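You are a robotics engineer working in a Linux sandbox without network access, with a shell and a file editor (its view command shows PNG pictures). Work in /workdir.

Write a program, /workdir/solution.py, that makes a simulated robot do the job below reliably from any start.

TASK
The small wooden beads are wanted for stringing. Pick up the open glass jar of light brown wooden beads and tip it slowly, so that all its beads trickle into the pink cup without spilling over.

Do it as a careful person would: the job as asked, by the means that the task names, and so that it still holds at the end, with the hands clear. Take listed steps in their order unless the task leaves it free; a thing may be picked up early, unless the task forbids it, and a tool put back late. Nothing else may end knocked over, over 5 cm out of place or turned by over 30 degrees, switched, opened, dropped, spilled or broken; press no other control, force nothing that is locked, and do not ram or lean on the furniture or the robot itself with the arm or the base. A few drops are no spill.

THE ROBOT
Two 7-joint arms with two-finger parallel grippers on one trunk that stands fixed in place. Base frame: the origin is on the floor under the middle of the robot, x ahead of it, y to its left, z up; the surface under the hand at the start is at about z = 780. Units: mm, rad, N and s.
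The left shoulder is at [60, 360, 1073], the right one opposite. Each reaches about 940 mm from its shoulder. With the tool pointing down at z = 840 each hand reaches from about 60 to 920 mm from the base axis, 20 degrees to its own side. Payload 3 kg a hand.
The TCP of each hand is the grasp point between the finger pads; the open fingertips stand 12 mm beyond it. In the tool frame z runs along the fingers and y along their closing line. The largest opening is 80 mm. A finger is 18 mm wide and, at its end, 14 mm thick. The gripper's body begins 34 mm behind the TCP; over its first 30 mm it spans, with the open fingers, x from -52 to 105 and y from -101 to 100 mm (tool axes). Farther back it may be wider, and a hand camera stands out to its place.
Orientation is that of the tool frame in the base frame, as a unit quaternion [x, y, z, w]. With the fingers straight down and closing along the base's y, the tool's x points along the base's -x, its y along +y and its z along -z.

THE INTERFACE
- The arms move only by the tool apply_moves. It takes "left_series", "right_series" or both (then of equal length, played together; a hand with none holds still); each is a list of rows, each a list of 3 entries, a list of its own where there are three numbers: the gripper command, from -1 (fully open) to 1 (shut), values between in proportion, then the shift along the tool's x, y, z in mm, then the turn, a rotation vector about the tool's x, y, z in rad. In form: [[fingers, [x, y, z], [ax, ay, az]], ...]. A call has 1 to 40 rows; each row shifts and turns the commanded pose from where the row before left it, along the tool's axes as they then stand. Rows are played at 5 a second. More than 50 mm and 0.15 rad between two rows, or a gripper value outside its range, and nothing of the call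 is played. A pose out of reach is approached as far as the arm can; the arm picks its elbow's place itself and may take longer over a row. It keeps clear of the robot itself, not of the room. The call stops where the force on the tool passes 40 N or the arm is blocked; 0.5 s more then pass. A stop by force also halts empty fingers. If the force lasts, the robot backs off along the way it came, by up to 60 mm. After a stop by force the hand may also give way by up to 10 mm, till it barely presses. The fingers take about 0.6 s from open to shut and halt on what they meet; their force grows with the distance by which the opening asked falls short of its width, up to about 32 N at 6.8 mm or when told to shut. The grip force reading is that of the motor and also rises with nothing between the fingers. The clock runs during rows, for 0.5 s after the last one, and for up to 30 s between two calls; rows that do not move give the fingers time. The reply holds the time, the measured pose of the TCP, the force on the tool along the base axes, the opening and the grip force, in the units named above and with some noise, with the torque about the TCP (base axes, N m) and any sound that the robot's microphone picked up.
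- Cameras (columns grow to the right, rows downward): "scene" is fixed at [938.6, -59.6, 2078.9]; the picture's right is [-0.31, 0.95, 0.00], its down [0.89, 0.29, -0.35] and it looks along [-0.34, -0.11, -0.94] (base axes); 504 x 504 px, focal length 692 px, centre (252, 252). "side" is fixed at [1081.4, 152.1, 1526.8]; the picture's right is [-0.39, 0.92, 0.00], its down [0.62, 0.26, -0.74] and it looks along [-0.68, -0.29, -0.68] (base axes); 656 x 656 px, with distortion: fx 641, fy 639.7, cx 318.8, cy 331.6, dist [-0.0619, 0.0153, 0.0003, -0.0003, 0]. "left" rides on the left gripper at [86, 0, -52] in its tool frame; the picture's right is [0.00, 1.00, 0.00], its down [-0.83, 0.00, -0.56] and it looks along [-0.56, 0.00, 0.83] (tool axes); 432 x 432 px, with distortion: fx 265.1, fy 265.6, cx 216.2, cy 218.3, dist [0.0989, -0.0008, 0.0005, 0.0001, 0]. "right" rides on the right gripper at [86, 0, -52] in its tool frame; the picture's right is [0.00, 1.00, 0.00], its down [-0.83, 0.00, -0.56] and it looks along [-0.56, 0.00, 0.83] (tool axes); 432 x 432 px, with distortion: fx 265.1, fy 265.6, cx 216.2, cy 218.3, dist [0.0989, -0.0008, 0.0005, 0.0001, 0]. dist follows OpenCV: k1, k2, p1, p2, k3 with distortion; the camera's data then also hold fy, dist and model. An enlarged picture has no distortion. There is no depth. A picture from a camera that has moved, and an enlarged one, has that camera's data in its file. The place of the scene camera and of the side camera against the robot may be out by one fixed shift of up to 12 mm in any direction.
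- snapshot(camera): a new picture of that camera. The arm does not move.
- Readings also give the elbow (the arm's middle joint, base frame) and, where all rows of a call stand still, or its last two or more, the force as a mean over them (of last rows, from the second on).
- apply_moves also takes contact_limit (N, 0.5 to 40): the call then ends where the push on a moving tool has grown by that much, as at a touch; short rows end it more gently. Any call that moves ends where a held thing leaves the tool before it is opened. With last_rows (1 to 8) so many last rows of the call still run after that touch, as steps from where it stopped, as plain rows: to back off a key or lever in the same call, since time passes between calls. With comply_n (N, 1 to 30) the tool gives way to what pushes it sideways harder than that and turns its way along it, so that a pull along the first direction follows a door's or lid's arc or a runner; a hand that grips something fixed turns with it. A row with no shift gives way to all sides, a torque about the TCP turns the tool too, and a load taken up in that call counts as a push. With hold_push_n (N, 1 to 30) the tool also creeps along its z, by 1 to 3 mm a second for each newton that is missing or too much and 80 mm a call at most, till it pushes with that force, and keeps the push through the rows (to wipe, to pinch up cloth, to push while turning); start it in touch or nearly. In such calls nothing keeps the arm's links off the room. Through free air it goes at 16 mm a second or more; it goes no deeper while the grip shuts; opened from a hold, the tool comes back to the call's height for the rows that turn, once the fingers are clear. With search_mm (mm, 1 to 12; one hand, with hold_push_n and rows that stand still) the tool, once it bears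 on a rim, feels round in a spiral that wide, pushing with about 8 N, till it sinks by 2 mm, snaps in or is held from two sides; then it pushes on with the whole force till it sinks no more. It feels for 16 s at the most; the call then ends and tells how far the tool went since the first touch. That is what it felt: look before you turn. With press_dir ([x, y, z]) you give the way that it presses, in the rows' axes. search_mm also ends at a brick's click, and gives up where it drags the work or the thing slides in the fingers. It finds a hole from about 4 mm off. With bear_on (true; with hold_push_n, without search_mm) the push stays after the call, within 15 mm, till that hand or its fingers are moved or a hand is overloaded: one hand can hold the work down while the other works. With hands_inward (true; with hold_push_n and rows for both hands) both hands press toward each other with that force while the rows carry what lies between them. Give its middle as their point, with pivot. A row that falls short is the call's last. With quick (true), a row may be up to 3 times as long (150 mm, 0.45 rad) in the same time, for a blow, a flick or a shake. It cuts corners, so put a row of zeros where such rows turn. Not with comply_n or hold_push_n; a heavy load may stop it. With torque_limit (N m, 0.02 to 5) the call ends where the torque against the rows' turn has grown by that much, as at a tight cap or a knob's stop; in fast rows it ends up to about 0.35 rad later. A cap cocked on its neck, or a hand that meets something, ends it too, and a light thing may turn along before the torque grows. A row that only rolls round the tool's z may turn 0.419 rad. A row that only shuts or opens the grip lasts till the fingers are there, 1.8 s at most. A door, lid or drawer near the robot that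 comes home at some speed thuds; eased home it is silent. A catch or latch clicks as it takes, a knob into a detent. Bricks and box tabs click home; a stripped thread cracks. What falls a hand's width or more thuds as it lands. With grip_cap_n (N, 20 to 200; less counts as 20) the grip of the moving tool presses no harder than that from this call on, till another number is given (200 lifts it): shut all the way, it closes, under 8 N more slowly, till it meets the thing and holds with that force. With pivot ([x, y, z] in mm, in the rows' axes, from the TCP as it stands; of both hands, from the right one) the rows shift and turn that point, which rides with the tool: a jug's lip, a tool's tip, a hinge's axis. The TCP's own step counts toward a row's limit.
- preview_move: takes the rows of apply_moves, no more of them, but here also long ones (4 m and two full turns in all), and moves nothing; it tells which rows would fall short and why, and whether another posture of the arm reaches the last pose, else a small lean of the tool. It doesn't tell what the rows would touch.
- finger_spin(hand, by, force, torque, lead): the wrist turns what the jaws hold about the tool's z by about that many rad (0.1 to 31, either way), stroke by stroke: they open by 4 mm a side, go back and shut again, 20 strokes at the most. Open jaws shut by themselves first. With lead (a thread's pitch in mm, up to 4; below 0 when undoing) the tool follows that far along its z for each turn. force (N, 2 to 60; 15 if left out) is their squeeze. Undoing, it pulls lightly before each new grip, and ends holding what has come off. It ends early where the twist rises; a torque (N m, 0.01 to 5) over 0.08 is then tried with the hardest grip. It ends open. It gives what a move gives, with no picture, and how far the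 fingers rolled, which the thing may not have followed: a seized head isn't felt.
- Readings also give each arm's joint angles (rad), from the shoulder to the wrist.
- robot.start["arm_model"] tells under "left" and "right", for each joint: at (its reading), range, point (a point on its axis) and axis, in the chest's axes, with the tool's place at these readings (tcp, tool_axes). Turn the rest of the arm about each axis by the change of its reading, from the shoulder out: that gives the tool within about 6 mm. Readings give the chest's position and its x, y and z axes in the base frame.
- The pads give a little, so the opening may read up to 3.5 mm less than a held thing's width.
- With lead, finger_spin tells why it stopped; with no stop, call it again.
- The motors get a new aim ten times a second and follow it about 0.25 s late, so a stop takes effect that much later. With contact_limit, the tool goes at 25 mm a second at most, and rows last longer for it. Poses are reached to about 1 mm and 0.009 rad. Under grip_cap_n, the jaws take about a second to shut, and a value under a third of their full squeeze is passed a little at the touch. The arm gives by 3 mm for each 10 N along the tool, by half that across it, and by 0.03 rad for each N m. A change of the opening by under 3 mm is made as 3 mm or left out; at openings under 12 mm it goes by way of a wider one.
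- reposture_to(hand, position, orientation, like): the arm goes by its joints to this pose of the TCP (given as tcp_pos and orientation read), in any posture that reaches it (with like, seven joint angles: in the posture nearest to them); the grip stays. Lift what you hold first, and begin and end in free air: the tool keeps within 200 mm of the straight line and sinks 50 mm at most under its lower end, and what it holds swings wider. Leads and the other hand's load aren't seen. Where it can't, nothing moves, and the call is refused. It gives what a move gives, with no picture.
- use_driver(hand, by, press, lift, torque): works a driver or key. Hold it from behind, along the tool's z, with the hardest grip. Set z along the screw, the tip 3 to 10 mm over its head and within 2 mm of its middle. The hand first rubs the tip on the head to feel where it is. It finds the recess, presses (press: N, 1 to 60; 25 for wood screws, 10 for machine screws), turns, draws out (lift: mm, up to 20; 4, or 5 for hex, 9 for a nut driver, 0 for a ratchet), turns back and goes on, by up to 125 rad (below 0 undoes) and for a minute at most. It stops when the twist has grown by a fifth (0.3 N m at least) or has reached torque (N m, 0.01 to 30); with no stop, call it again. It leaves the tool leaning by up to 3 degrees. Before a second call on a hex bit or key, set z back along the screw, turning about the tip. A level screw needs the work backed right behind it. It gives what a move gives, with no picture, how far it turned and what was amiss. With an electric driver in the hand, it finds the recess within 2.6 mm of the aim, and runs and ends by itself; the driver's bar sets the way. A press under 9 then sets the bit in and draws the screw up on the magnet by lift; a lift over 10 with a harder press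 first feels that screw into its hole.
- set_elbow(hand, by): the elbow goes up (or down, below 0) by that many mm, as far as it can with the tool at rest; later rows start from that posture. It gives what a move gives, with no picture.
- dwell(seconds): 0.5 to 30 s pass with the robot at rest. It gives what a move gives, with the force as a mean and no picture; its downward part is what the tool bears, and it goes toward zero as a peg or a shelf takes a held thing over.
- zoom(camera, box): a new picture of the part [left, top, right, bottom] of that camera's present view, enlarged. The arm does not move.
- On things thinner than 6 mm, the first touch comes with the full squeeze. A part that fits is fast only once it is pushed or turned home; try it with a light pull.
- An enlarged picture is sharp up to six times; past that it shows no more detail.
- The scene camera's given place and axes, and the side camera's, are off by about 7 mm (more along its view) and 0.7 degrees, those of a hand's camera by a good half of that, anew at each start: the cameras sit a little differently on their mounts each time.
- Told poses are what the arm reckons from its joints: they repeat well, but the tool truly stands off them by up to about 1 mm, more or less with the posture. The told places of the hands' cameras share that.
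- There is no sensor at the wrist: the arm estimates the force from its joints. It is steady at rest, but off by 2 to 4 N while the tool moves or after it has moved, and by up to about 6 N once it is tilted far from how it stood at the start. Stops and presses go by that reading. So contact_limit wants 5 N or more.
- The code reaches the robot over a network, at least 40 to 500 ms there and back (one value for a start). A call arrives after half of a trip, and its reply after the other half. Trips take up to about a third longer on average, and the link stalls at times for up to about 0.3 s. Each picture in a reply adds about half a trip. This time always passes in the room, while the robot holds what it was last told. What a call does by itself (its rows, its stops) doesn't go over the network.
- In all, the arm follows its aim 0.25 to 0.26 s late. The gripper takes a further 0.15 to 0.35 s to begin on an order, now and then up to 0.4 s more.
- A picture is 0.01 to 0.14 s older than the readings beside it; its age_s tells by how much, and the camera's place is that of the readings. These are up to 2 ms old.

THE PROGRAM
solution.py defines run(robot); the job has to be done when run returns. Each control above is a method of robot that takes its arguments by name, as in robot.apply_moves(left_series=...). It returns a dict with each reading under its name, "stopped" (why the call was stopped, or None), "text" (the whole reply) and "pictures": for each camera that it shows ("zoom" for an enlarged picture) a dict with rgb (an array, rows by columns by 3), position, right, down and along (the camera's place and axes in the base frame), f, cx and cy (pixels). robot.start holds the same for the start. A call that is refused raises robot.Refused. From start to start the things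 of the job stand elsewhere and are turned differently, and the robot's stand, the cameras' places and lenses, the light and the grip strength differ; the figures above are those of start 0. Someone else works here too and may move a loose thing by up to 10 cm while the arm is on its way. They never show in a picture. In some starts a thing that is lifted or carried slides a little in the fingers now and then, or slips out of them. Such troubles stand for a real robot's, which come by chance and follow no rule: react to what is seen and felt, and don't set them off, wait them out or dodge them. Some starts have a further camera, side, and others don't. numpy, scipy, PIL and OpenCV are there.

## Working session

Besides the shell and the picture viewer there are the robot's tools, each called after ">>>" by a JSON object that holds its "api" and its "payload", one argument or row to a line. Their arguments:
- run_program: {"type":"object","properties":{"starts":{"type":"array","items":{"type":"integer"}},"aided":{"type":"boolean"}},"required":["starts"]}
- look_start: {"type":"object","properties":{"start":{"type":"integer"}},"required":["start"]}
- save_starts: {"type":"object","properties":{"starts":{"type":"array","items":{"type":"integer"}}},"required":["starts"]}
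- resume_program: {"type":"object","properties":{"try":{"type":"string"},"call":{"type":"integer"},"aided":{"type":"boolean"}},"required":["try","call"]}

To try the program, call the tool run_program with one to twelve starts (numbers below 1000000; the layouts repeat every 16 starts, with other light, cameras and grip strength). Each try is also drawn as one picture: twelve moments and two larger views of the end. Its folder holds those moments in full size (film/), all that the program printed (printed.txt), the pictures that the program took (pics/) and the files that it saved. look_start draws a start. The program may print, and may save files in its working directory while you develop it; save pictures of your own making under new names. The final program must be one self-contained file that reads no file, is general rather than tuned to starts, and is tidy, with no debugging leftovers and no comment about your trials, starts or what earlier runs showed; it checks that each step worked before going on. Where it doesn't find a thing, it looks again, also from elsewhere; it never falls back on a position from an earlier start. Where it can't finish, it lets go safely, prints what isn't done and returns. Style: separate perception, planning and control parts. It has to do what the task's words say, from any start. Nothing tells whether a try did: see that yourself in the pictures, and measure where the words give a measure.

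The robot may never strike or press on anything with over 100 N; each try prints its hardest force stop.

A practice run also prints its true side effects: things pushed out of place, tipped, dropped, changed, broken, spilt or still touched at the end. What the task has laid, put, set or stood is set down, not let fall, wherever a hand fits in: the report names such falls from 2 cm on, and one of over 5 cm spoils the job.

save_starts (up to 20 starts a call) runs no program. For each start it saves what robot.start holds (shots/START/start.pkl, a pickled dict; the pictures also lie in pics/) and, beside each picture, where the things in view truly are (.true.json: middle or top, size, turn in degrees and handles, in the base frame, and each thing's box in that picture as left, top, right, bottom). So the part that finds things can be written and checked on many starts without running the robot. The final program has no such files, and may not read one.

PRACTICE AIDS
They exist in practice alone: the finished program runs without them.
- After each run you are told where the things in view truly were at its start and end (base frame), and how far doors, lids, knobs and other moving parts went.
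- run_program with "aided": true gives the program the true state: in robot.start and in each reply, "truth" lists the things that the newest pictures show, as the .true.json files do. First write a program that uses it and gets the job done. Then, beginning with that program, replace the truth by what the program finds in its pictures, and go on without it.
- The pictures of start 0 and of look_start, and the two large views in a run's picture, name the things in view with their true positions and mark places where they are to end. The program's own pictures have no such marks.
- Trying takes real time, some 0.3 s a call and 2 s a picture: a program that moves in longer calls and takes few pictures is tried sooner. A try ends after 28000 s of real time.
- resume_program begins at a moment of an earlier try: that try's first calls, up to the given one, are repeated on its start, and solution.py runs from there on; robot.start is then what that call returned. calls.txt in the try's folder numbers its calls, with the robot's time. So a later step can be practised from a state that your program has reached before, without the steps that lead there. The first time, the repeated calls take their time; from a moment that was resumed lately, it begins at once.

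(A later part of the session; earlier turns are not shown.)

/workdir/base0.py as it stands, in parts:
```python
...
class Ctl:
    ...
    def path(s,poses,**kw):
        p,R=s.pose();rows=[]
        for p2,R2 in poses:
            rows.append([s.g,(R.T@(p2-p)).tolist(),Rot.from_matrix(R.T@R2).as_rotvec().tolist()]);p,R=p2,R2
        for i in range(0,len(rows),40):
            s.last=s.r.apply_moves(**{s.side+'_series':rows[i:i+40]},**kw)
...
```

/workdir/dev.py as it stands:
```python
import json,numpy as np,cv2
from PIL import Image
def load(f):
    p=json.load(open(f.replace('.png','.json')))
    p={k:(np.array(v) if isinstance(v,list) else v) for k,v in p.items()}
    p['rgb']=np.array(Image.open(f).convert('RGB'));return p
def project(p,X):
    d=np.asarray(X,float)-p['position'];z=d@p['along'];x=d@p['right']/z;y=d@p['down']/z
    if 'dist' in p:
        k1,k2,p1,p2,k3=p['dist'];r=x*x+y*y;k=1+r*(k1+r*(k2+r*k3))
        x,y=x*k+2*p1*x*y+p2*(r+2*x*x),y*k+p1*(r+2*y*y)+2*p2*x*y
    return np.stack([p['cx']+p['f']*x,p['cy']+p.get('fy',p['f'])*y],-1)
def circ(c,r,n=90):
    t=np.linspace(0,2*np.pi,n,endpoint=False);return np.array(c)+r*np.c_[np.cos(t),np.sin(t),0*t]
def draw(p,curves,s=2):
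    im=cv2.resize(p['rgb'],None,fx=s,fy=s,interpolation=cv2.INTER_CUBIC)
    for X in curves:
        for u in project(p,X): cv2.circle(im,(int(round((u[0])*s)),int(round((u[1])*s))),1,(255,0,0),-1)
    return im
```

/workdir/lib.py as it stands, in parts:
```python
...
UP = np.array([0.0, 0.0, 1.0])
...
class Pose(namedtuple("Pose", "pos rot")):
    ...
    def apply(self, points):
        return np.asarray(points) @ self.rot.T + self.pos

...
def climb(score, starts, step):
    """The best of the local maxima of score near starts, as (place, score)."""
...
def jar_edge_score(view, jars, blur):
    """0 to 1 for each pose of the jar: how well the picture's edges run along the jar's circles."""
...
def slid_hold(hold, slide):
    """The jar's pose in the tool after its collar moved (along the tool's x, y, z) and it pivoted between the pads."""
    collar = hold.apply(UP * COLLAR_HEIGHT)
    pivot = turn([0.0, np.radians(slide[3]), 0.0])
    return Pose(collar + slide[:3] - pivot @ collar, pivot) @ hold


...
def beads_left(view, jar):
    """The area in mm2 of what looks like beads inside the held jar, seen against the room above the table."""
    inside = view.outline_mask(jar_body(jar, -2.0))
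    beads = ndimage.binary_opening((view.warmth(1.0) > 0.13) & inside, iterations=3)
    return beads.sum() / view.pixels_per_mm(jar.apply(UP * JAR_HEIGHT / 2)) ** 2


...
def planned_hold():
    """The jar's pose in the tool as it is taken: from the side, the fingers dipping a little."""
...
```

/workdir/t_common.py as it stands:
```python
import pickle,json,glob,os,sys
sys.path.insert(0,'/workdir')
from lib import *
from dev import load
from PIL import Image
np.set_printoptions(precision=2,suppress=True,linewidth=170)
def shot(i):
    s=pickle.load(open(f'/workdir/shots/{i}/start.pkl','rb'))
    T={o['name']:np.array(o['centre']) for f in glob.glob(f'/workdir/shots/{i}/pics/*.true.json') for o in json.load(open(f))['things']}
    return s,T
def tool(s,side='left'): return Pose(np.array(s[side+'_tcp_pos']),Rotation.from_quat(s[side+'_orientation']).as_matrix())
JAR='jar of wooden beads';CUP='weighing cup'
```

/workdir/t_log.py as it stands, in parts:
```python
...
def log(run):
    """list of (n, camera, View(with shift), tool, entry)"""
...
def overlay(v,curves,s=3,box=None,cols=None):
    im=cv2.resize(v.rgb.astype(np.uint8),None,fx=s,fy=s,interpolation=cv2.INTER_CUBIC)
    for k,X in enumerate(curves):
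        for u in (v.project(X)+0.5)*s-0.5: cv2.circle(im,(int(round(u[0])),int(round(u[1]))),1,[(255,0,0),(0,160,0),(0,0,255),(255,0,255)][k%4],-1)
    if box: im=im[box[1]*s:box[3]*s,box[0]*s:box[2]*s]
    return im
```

```bash
cd /workdir && ls -t /tmp/*.py | head -20; python - <<'E'
import sys; sys.path.insert(0,'/workdir')
from t_common import *
for i in list(range(16))+[16,17,32,33]:
    s,T=shot(i); print(i,T[JAR][:2],T[CUP][:2],'dist',round(np.linalg.norm(T[JAR][:2]-T[CUP][:2])),'side' in s['pictures'], s['left_tcp_pos'], s['right_tcp_pos'])
E
grep -E 'measure_hold' runs/008_start7/printed.txt | cut -c1-140; sed -n '/#66/,$p' runs/008_start13/printed.txt | cut -c1-170 | head -50
```

```text
/tmp/s2.py
/tmp/s1.py
/tmp/r5.py
/tmp/e1.py
/tmp/p2.py
/tmp/p1.py
/tmp/r4.py
/tmp/r3.py
/tmp/r2.py
/tmp/r1.py
/tmp/t4.py
/tmp/t3.py
/tmp/t2.py
/tmp/t1.py
/tmp/i.py
/tmp/c.py
/tmp/h.py
/tmp/g.py
/tmp/f.py
/tmp/e.py
0 [818. -88.] [ 541. -251.] dist 321 True [570.3, 127.5, 1159.1] [500.0, -336.1, 1194.3]
1 [782. 178.] [ 666. -105.] dist 306 True [623.0, 247.4, 1139.7] [624.1, -227.1, 1154.2]
2 [776. 214.] [ 506. -101.] dist 415 True [516.9, 314.4, 1162.1] [651.8, -230.3, 1222.1]
3 [846.  88.] [ 522. -105.] dist 377 True [465.2, 218.2, 1198.2] [512.9, -179.0, 1194.9]
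4 [658. 174.] [ 453. -106.] dist 347 False [528.9, 241.5, 1219.9] [502.9, -175.1, 1179.9]
5 [608.  91.] [623. -67.] dist 159 False [606.4, 334.5, 1147.1] [571.4, -235.4, 1189.8]
6 [715. -94.] [ 556. -166.] dist 175 True [418.4, 579.0, 1129.2] [410.7, -323.7, 1209.9]
7 [817. 204.] [454. -95.] dist 470 True [565.0, 252.8, 1160.4] [641.6, -274.4, 1203.6]
8 [703.   0.] [ 484. -142.] dist 261 True [463.9, 143.0, 1229.5] [495.0, -323.0, 1196.7]
9 [662.  71.] [ 519. -146.] dist 260 True [561.6, 229.8, 1125.6] [460.2, -255.8, 1132.5]
10 [639.  13.] [ 429. -290.] dist 369 True [598.0, 57.1, 1192.0] [503.3, -418.1, 1196.6]
11 [688.  53.] [542.   1.] dist 155 False [610.9, 273.3, 1187.3] [496.1, -188.4, 1207.3]
12 [767.  42.] [ 580. -103.] dist 237 True [626.2, 197.6, 1165.0] [570.1, -332.7, 1227.8]
13 [739. 101.] [ 631. -174.] dist 295 True [559.6, 183.6, 1218.4] [477.3, -268.5, 1136.4]
14 [642. 105.] [ 577. -112.] dist 227 True [524.8, 238.0, 1217.7] [563.8, -267.5, 1136.6]
15 [663.  -1.] [ 532. -109.] dist 170 True [562.9, 131.1, 1181.9] [501.4, -268.2, 1143.3]
16 [818. -88.] [ 541. -251.] dist 321 True [538.2, 114.0, 1175.5] [392.1, -354.8, 1206.7]
17 [782. 178.] [ 666. -105.] dist 306 False [623.8, 292.4, 1163.1] [516.3, -247.3, 1136.7]
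32 [818. -88.] [ 541. -251.] dist 321 True [598.7, 51.3, 1222.9] [540.0, -388.5, 1209.1]
33 [782. 178.] [ 666. -105.] dist 306 True [619.6, 300.2, 1186.0] [573.2, -177.6, 1190.6]
   [23] measure_hold: score 0.50 slide [0.2 0.3 0.3] pivot -0.2 tilt 0.2 true tilt 0 err(tool) [-0.7 -0.2 -0.9] (1.2s)
   [25] measure_hold: score 0.43 slide [0.2 0.3 0.3] pivot -0.2 tilt 0.3 true tilt 0 err(tool) [-0.9  0.3 -0.6] (1.1s)
   [29] measure_hold: score 0.47 slide [0.2 0.3 0.3] pivot -0.2 tilt 0.3 true tilt 1 err(tool) [-0.1  1.3 -0. ] (0.9s)
   [31] measure_hold: score 0.45 slide [-3.2  0.3 -1.9] pivot 0.1 tilt 30.1 true tilt 27 err(tool) [ 0.5  1.2 -2.9] (1.0s)
   [33] measure_hold: score 0.43 slide [-2.5 -0.1 -1.4] pivot 0.4 tilt 51.5 true tilt 48 err(tool) [ 0.6  1.3 -2.6] (0.7s)
   [35] measure_hold: score 0.42 slide [-4.3 -0.2 -1.6] pivot 0.1 tilt 68.7 true tilt 65 err(tool) [-0.7  1.2 -2.8] (0.9s)
   [37] measure_hold: score 0.43 slide [-4.7 -0.5 -2.6] pivot 0.3 tilt 79.5 true tilt 73 err(tool) [-0.8  0.1 -4.3] (1.3s)
   [39] measure_hold: score 0.33 slide [-4.7 -0.5 -2.6] pivot 0.3 tilt 91.8 true tilt 85 err(tool) [-0.8  0.1 -4.3] (1.1s)
   [41] measure_hold: score 0.26 slide [-4.7 -0.5 -2.6] pivot 0.3 tilt 104.1 true tilt 97 err(tool) [-0.4  0.1 -4.3] (1.2s)
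   [41] measure_hold: score 0.26 slide [-4.7 -0.5 -2.6] pivot 0.3 tilt 104.1 true tilt 97 err(tool) [-0.4  0.1 -4.3] (3.1s)
   [44] measure_hold: score 0.21 slide [-4.7 -0.5 -2.6] pivot 0.3 tilt 116.1 true tilt 109 err(tool) [-0.1 -0.  -3.8] (0.8s)
   [44] measure_hold: score 0.21 slide [-4.7 -0.5 -2.6] pivot 0.3 tilt 116.1 true tilt 109 err(tool) [-0.1 -0.  -3.8] (2.4s)
   [47] measure_hold: score 0.33 slide [-4.7 -0.5 -2.6] pivot 0.3 tilt 128.2 true tilt 121 err(tool) [-0.4 -1.2 -4.3] (0.9s)
   [50] measure_hold: score 0.33 slide [-1.7 -0.6 -2.5] pivot 3.5 tilt 137.1 true tilt 132 err(tool) [ 3.3 -0.4 -2.8] (1.0s)
   [54] measure_hold: score 0.31 slide [-0.8  0.  -2.2] pivot 3.4 tilt 150.3 true tilt 144 err(tool) [ 3.5  0.3 -3.4] (0.9s)
   [57] measure_hold: score 0.31 slide [-0.8  0.  -2.2] pivot 3.4 tilt 0.2 true tilt 9 err(tool) [ 1.1  1.3 -5.3] (1.3s)
   [60] measure_hold: score 0.37 slide [-0.8  0.  -2.2] pivot 3.4 tilt 0.2 true tilt 9 err(tool) [-0.3 -0.  -5.9] (1.1s)
   [62] measure_hold: score 0.35 slide [-0.8  0.  -2.2] pivot 3.4 tilt 0.2 true tilt 9 err(tool) [ 0.8  0.7 -6.4] (1.1s)
#66 apply_moves t=138.5 stop=stopped in row 9 (left hand): the held thing left the tool;  L=[713.6, 39.2, 895.1] F=[0.7, 2.3, 0.7] w=21.8 g=0.1 q=[0.031, 0.726, 0.307, 1.
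The jar slipped out of the fingers; looking for it.
#67 apply_moves t=140.7 stop=None L=[713.5, 39.3, 894.9] F=[1.9, 1.9, 0.7] w=80.1 g=0.0 q=[0.031, 0.726, 0.307, 1.812, 2.04, 0.927, 0.445] 
#68 apply_moves t=143.9 stop=None L=[641.0, 191.7, 1071.5] F=[1.7, 1.3, 1.0] w=80.1 g=0.1 q=[-0.204, 0.108, 0.246, 2.262, 1.824, 1.126, 0.749] 
   [69] find_standing_jar: reach 140.0 [715.9  13. ] score 0.75 err [-0.1  1. ] (0.3s)
   merit 3.08 (32, 2, np.float64(0.62))
   plan grasp: -58.0 (0.4s)
#70 reposture_to t=146.4 stop=None L=[606.2, 187.6, 1072.0] F=[2.1, 0.4, 1.1] w=80.1 g=0.1 q=[-0.161, -0.056, 0.281, 2.393, 1.883, 0.92, 0.792] 
   [71] find_standing_jar: reach 140.0 [715.9  13.3] score 0.73 err [-0.1  1.3] (0.3s)
   [72] find_cup: [ 632.1 -172.5] share 1.00 err [1.1 1.5] (0.1s)
#73 apply_moves t=149.7 stop=None L=[627.5, 154.4, 942.0] F=[0.5, 0.6, 2.1] w=80.1 g=0.1 q=[-0.113, 0.304, 0.293, 2.286, 2.068, 0.911, 0.456] 
   [74] find_standing_jar: reach 140.0 [716.6  13. ] score 0.86 err [0.6 1. ] (0.3s)
   [75] find_cup: [ 631.9 -172.7] share 1.00 err [0.9 1.3] (0.1s)
#76 apply_moves t=152.6 stop=None L=[652.3, 115.8, 867.0] F=[0.7, 0.9, -0.4] w=80.1 g=0.0 q=[-0.049, 0.562, 0.291, 2.112, 2.136, 0.883, 0.326] 
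   [77] find_standing_jar: reach 140.0 [717.1  12.6] score 0.91 err [1.1 0.6] (0.3s)
   [78] find_cup: [ 631.9 -172.6] share 1.00 err [0.9 1.4] (0.1s)
#79 apply_moves t=155.2 stop=None L=[681.0, 70.6, 841.5] F=[1.6, 2.8, 1.8] w=80.1 g=0.0 q=[0.026, 0.705, 0.302, 1.937, 2.185, 0.815, 0.305] 
   [80] find_standing_jar: reach 140.0 [717.5  12.3] score 0.91 err [1.5 0.3] (0.2s)
   [81] find_cup: [ 632.  -172.6] share 0.96 err [1.  1.4] (0.1s)
#82 apply_moves t=159.8 stop=None L=[714.5, 16.9, 842.1] F=[0.9, 0.5, 0.2] w=80.1 g=0.0 q=[0.112, 0.813, 0.316, 1.731, 2.196, 0.712, 0.349] 
   [83] find_standing_jar: reach 140.0 [716.9  12.4] score 0.60 err [0.9 0.4] (0.3s)
#84 apply_moves t=162.5 stop=None L=[714.5, 16.8, 842.4] F=[1.3, 0.7, 0.8] w=71.5 g=31.8 q=[0.112, 0.812, 0.316, 1.731, 2.197, 0.712, 0.347] 
   [85] measure_hold: score 0.41 slide [ 0.6  0.  -2. ] pivot -1.0 tilt 1.2 true tilt 0 err(tool) [ 1.  -0.4 -1.7] (1.2s)
#86 apply_moves t=166.0 stop=None L=[714.6, 17.1, 882.2] F=[2.4, 0.8, -0.9] w=71.5 g=32.1 q=[0.103, 0.726, 0.332, 1.77, 2.18, 0.681, 0.4] 
   [87] measure_hold: score 0.40 slide [ 0.6  0.  -2. ] pivot -1.0 tilt 1.1 true tilt 0 err(tool) [ 0.7 -0.6 -1.9] (1.0s)
   [88] find_cup: [ 631.9 -172.7] share 1.00 err [0.9 1.3] (0.1s)
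   merit 5.0 (30, 80, np.float64(0.51))
   plan place: [739.1 101.6 780. ] (0.0s)
#89 apply_moves t=170.4 stop=None L=[736.4, 104.3, 881.1] F=[2.4, 2.3, -0.7] w=71.5 g=32.2 q=[0.009, 0.679, 0.291, 1.85, 2.323, 0.726, 0.316] 
   [90] measure_hold: score 0.44 slide [-0.7 -0.1 -0.9] pivot -0.8 tilt 0.2 true tilt 1 err(tool) [ 0.5 -0.3 -0.8] (1.1s)
#91 apply_moves t=173.6 stop=None L=[736.3, 105.0, 852.4] F=[1.8, 0.4, 0.9] w=71.5 g=31.9 q=[0.014, 0.742, 0.281, 1.827, 2.334, 0.754, 0.279] 
   [92] measure_hold: score 0.44 slide [-0.7 -0.1 -0.9] pivot -0.8 tilt 0.2 true tilt 1 err(tool) [-0.1 -0.1 -0.5] (1.8s)
#93 apply_moves t=178.7 stop=stopped in row 9 (left hand): the force on the tool changed  L=[735.7, 104.8, 842.6] F=[3.1, 2.0, 3.3] w=71.5 g=31.1 q=[0.016, 0.763, 0.278, 
#94 apply_moves t=180.5 stop=None L=[735.7, 104.8, 842.6] F=[3.1, 2.0, 3.5] w=80.1 g=0.0 q=[0.016, 0.763, 0.278, 1.82, 2.351, 0.761, 0.258] 
#95 apply_moves t=183.9 stop=None L=[623.0, 225.1, 1071.9] F=[3.2, 3.0, 0.5] w=80.1 g=0.1 q=[-0.178, -0.066, 0.276, 2.403, 2.056, 0.813, 0.73] 
   [96] find_standing_jar: reach 140.0 [738.6 101.2] score 0.74 err [-1.4  1.2] (0.4s)
Done: the beads are in the pink cup and the empty jar stands on the table.
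END
```

View /workdir/runs/008_start13/film.png

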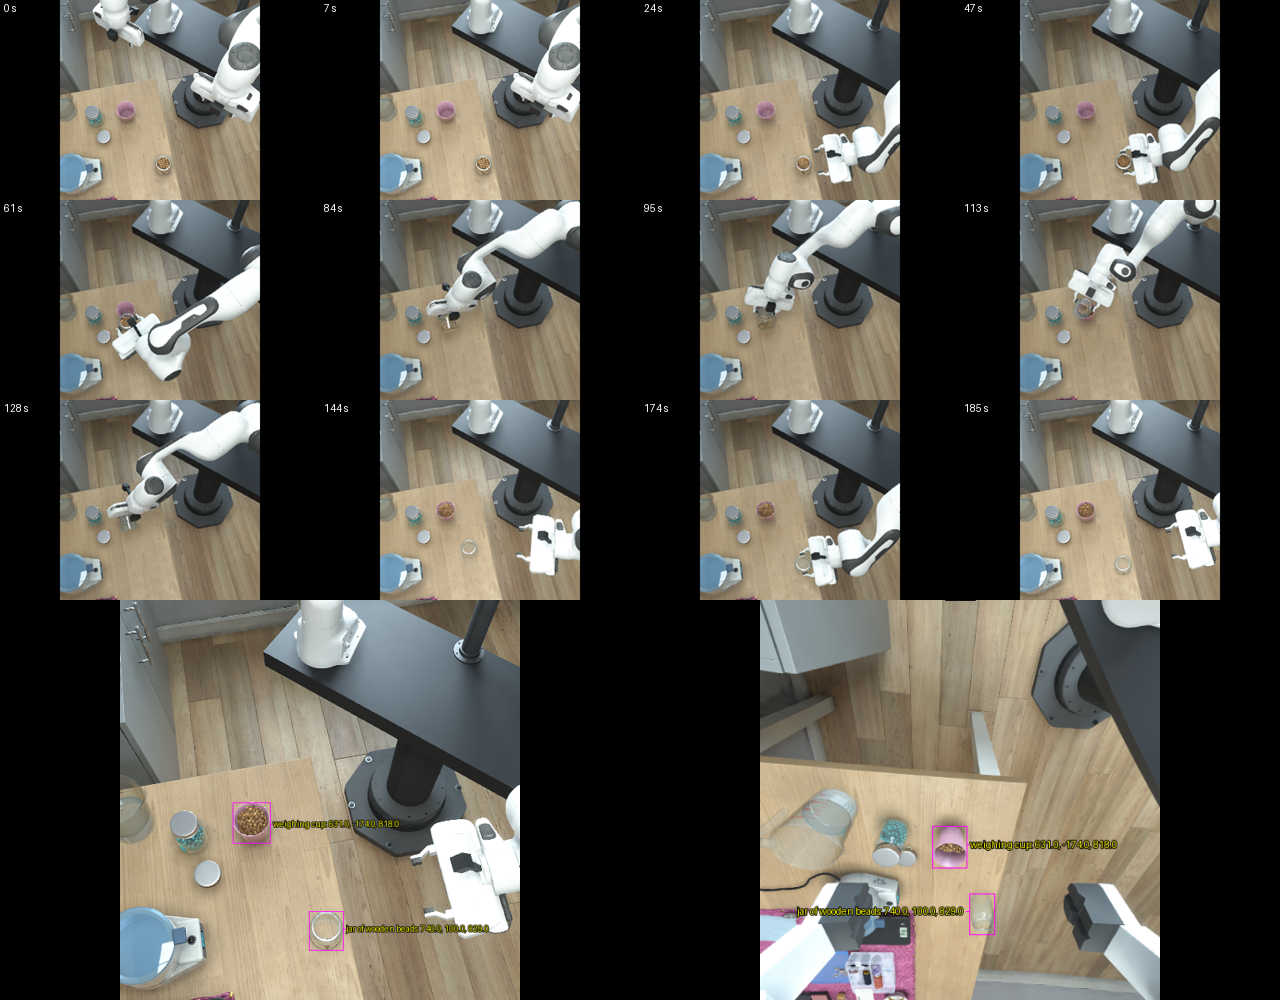

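```bash
cd /workdir && cat > /tmp/s3.py <<'E'
import sys; sys.path.insert(0,"/workdir")
from t_log import *
ims=[]
run=sys.argv[1]; ns=list(map(int,sys.argv[2:]))
for e in log(run):
    if e['n'] in ns:
        print(e['n'],e['T'][JAR])
        ims.append(overlay(e['view'],[],s=2,box=(50,40,382,432)))
cv2.imwrite('/workdir/view/m1.png',np.vstack([np.hstack(ims[:3]),np.hstack(ims[3:])])[...,::-1])
E
python /tmp/s3.py 008_start7 25 37 44 54 57 62
```

```text
25 {'name': 'jar of wooden beads', 'centre': [817.0, 203.0, 869.0], 'size': [72.0, 72.0, 98.0], 'yaw': 174.0, 'tilt': 0, 'foot_top_z': [820.0, 918.0]}
37 {'name': 'jar of wooden beads', 'centre': [504.0, -137.0, 902.0], 'size': [72.0, 72.0, 98.0], 'yaw': 38.0, 'tilt': 73, 'foot_top_z': [845.0, 960.0]}
44 {'name': 'jar of wooden beads', 'centre': [464.0, -137.0, 915.0], 'size': [72.0, 72.0, 98.0], 'yaw': 18.0, 'tilt': 109, 'foot_top_z': [854.0, 975.0]}
54 {'name': 'jar of wooden beads', 'centre': [450.0, -102.0, 932.0], 'size': [72.0, 72.0, 98.0], 'yaw': 0.0, 'tilt': 144, 'foot_top_z': [863.0, 1000.0]}
57 {'name': 'jar of wooden beads', 'centre': [557.0, -86.0, 866.0], 'size': [72.0, 72.0, 98.0], 'yaw': 73.0, 'tilt': 9, 'foot_top_z': [811.0, 922.0]}
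62 {'name': 'jar of wooden beads', 'centre': [822.0, 201.0, 837.0], 'size': [72.0, 72.0, 98.0], 'yaw': 166.0, 'tilt': 9, 'foot_top_z': [782.0, 893.0]}
```

View /workdir/view/m1.png

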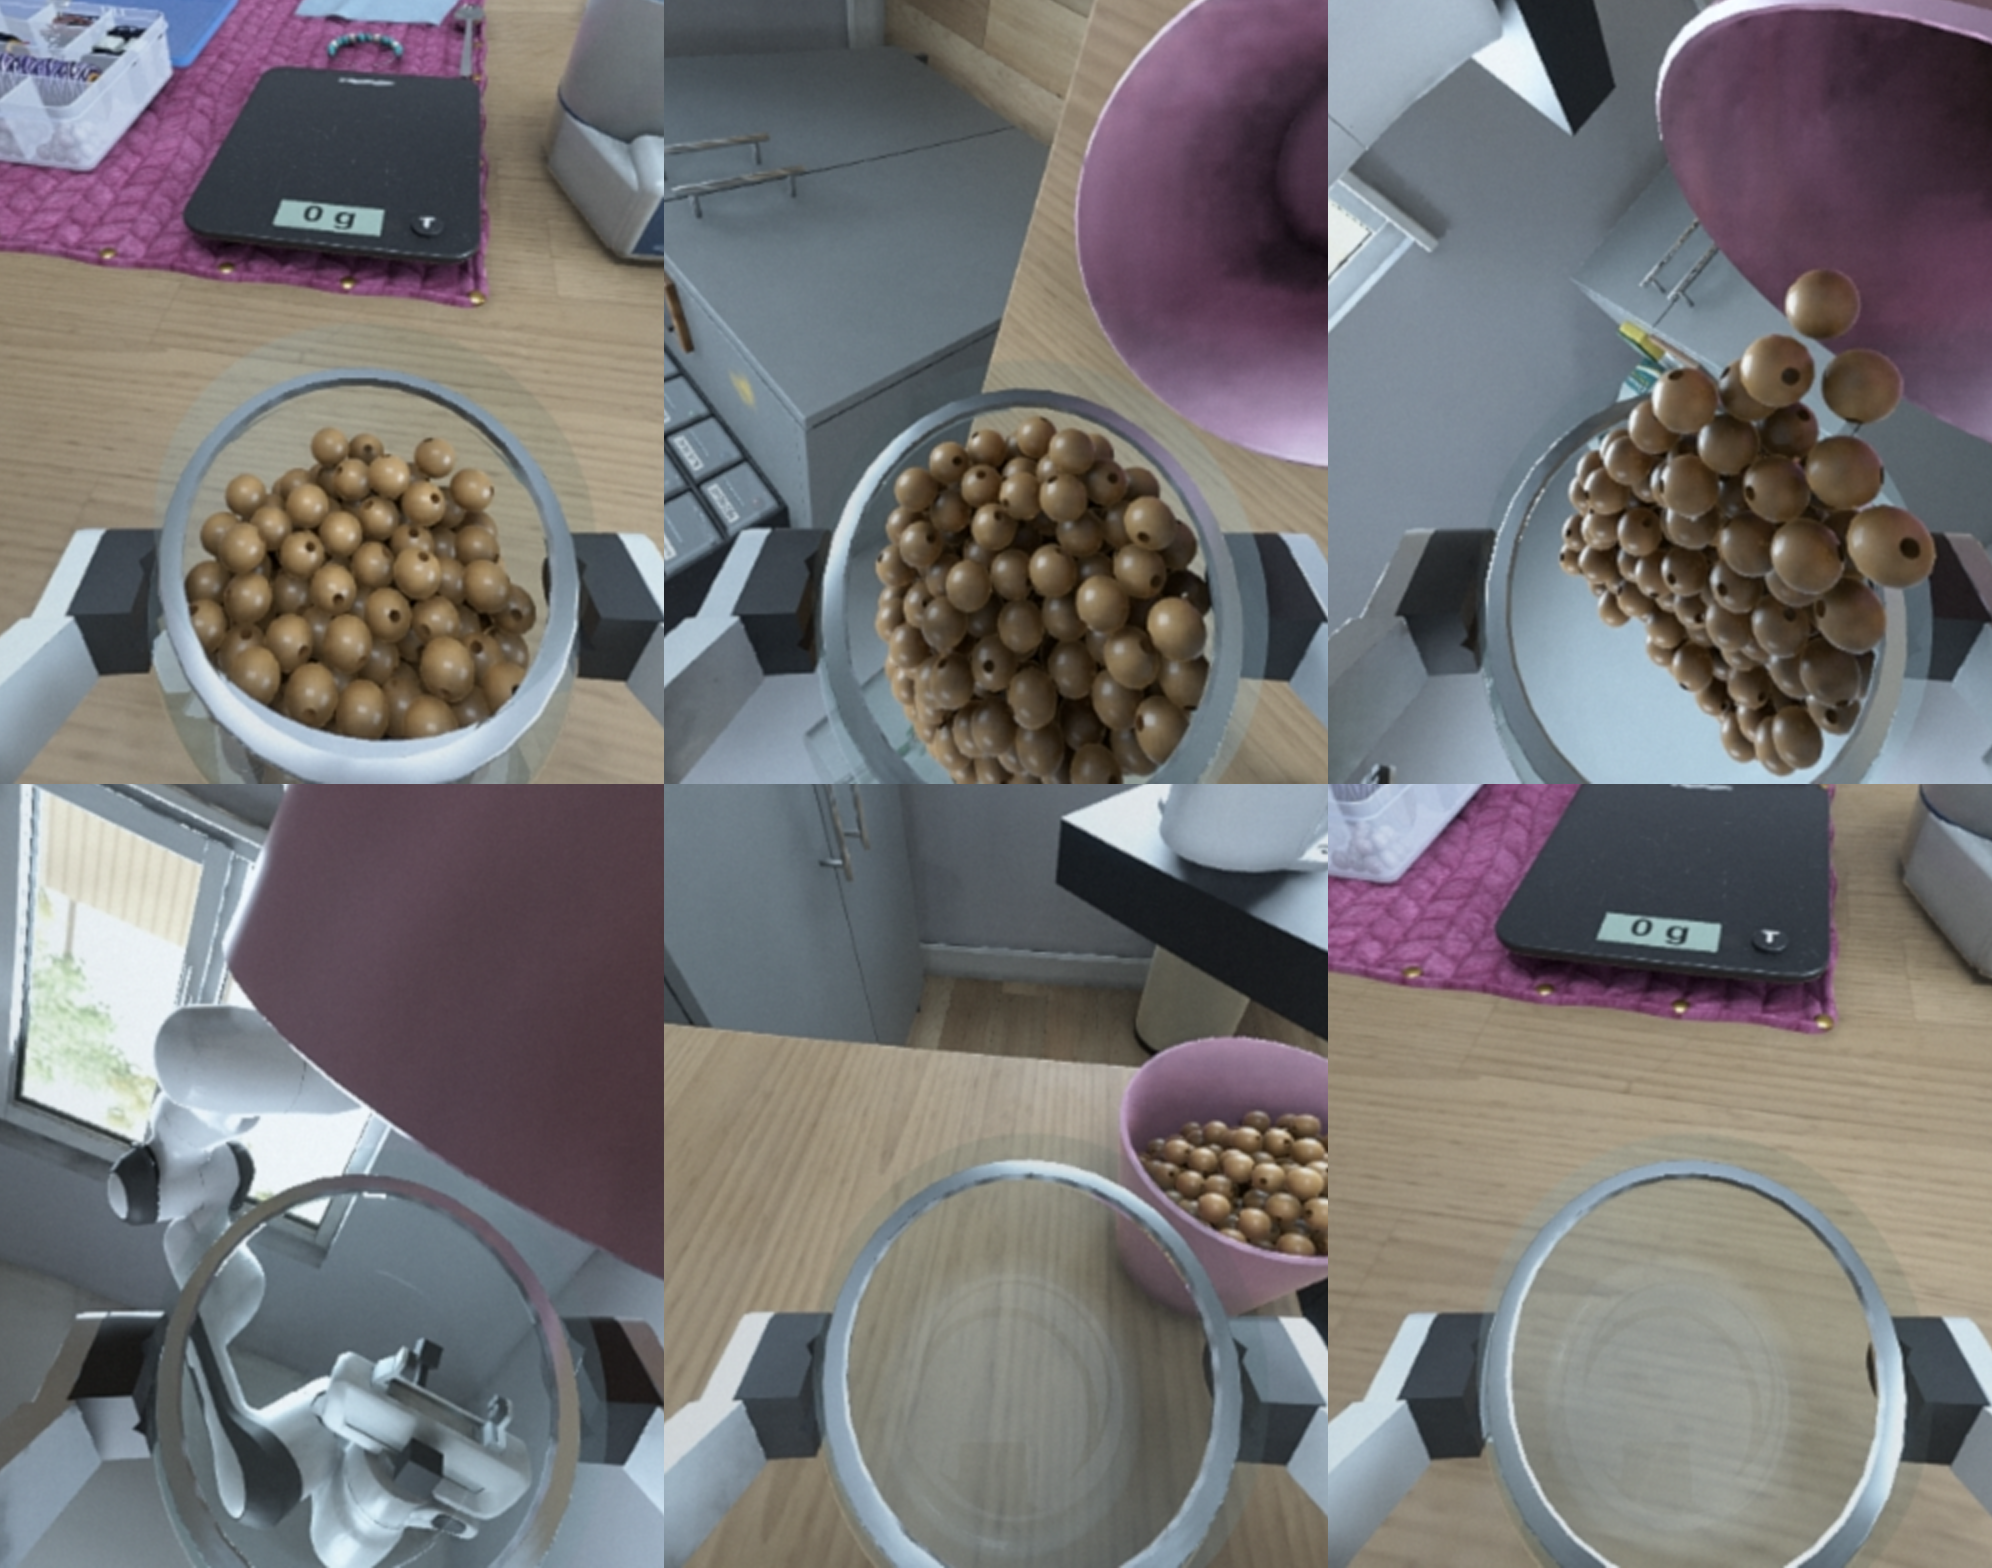

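```bash
cd /workdir && cat > /tmp/s4.py <<'E'
import sys; sys.path.insert(0,"/workdir")
from t_log import *
run=sys.argv[1]; ns=list(map(int,sys.argv[2:]))
P=planned_hold()
for e in log(run):
    if e['n'] in ns:
        v,tl=e['view'],e['tool']; t=np.array(e['T'][JAR]['centre']); out=''
        ticks=np.arange(-12,12.1,1.5)
        for pv in range(-4,22,3):
            S=np.array(list(itertools.product(ticks,[0.],ticks,[pv])))
            sc=jar_edge_score(v,[tl@slid_hold(P,s) for s in S],2.5)
            x,s=climb(lambda x:jar_edge_score(v,[tl@slid_hold(P,[*x,pv])],1.5)[0],S[np.argsort(-sc)[:2],:3],0.7)
            j=tl@slid_hold(P,[*x,pv]); err=(j.apply(UP*49)-t)@tl.rot
            out+=f" {pv}:{s:.2f}({np.linalg.norm(err):.0f})"
        print(e['n'],out)
E
python /tmp/s4.py 008_start7 25 31 33 37 39 41 44 47 50 54 57 60 62
```

```text
25  -4:0.42(3) -1:0.45(2) 2:0.44(2) 5:0.39(3) 8:0.39(5) 11:0.40(9) 14:0.40(10) 17:0.35(12) 20:0.39(11)
31  -4:0.42(5) -1:0.46(4) 2:0.46(1) 5:0.45(1) 8:0.43(2) 11:0.45(4) 14:0.43(5) 17:0.44(9) 20:0.47(10)
33  -4:0.41(5) -1:0.43(4) 2:0.42(2) 5:0.42(2) 8:0.40(2) 11:0.40(3) 14:0.41(6) 17:0.43(9) 20:0.45(10)
37  -4:0.42(7) -1:0.43(5) 2:0.43(3) 5:0.41(2) 8:0.39(3) 11:0.38(5) 14:0.42(6) 17:0.46(6) 20:0.43(9)
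39  -4:0.36(8) -1:0.38(6) 2:0.37(4) 5:0.37(3) 8:0.36(2) 11:0.34(2) 14:0.38(6) 17:0.41(7) 20:0.39(9)
41  -4:0.28(8) -1:0.33(8) 2:0.32(6) 5:0.32(6) 8:0.30(4) 11:0.30(2) 14:0.33(4) 17:0.32(5) 20:0.37(8)
44  -4:0.28(9) -1:0.27(8) 2:0.26(4) 5:0.26(6) 8:0.27(6) 11:0.24(4) 14:0.29(4) 17:0.30(5) 20:0.28(7)
47  -4:0.34(7) -1:0.34(6) 2:0.35(5) 5:0.34(3) 8:0.32(2) 11:0.32(5) 14:0.35(7) 17:0.39(7) 20:0.38(8)
50  -4:0.28(7) -1:0.32(6) 2:0.34(5) 5:0.35(4) 8:0.31(3) 11:0.31(3) 14:0.29(5) 17:0.29(7) 20:0.29(8)
54  -4:0.30(8) -1:0.30(6) 2:0.31(6) 5:0.30(4) 8:0.31(8) 11:0.28(3) 14:0.30(8) 17:0.29(8) 20:0.33(8)
57  -4:0.33(10) -1:0.33(8) 2:0.35(6) 5:0.35(3) 8:0.36(2) 11:0.37(1) 14:0.36(7) 17:0.39(5) 20:0.41(8)
60  -4:0.40(9) -1:0.40(8) 2:0.41(6) 5:0.40(5) 8:0.41(5) 11:0.44(4) 14:0.38(6) 17:0.43(7) 20:0.48(5)
62  -4:0.40(10) -1:0.39(8) 2:0.40(7) 5:0.39(5) 8:0.42(4) 11:0.39(3) 14:0.39(6) 17:0.43(6) 20:0.48(6)
```

```bash
cd /workdir && cat > /tmp/s5.py <<'E'
import sys; sys.path.insert(0,"/workdir")
from t_log import *
ims=[]
P=planned_hold()
for d in sorted(glob.glob('/workdir/runs/00[78]_*')):
    run=os.path.basename(d)
    for e in log(run):
        if e['cam']=='left' and JAR in e['T'] and 130<e['T'][JAR]['tilt']<146:
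            v=e['view']; a=beads_left(v,e['tool']@P)
            im=v.rgb.astype(np.uint8)[140:432,70:362].copy()
            cv2.putText(im,f"{run[9:]} t{e['T'][JAR]['tilt']} a{a:.0f}",(3,20),0,0.6,(255,0,0),2)
            ims.append(im)
while len(ims)%6: ims.append(ims[0]*0)
cv2.imwrite('/workdir/view/m1.png',np.vstack([np.hstack(ims[i:i+6]) for i in range(0,len(ims),6)])[...,::-1])
E
python /tmp/s5.py; python - <<'E'
import json
L=json.load(open('/workdir/runs/008_start7/log.json'))
print({o['name'] for l in L for o in l['truth'] or []})
E
```

```text
{'jar of wooden beads', 'pale pink glass bead', 'bead scale', 'lid', 'bead scale tare button', 'weighing cup', 'start key of the ultrasonic cleaner', 'ultrasonic cleaner', 'lid of the ultrasonic cleaner', 'water jug', 'jar of turquoise glass beads'}
```

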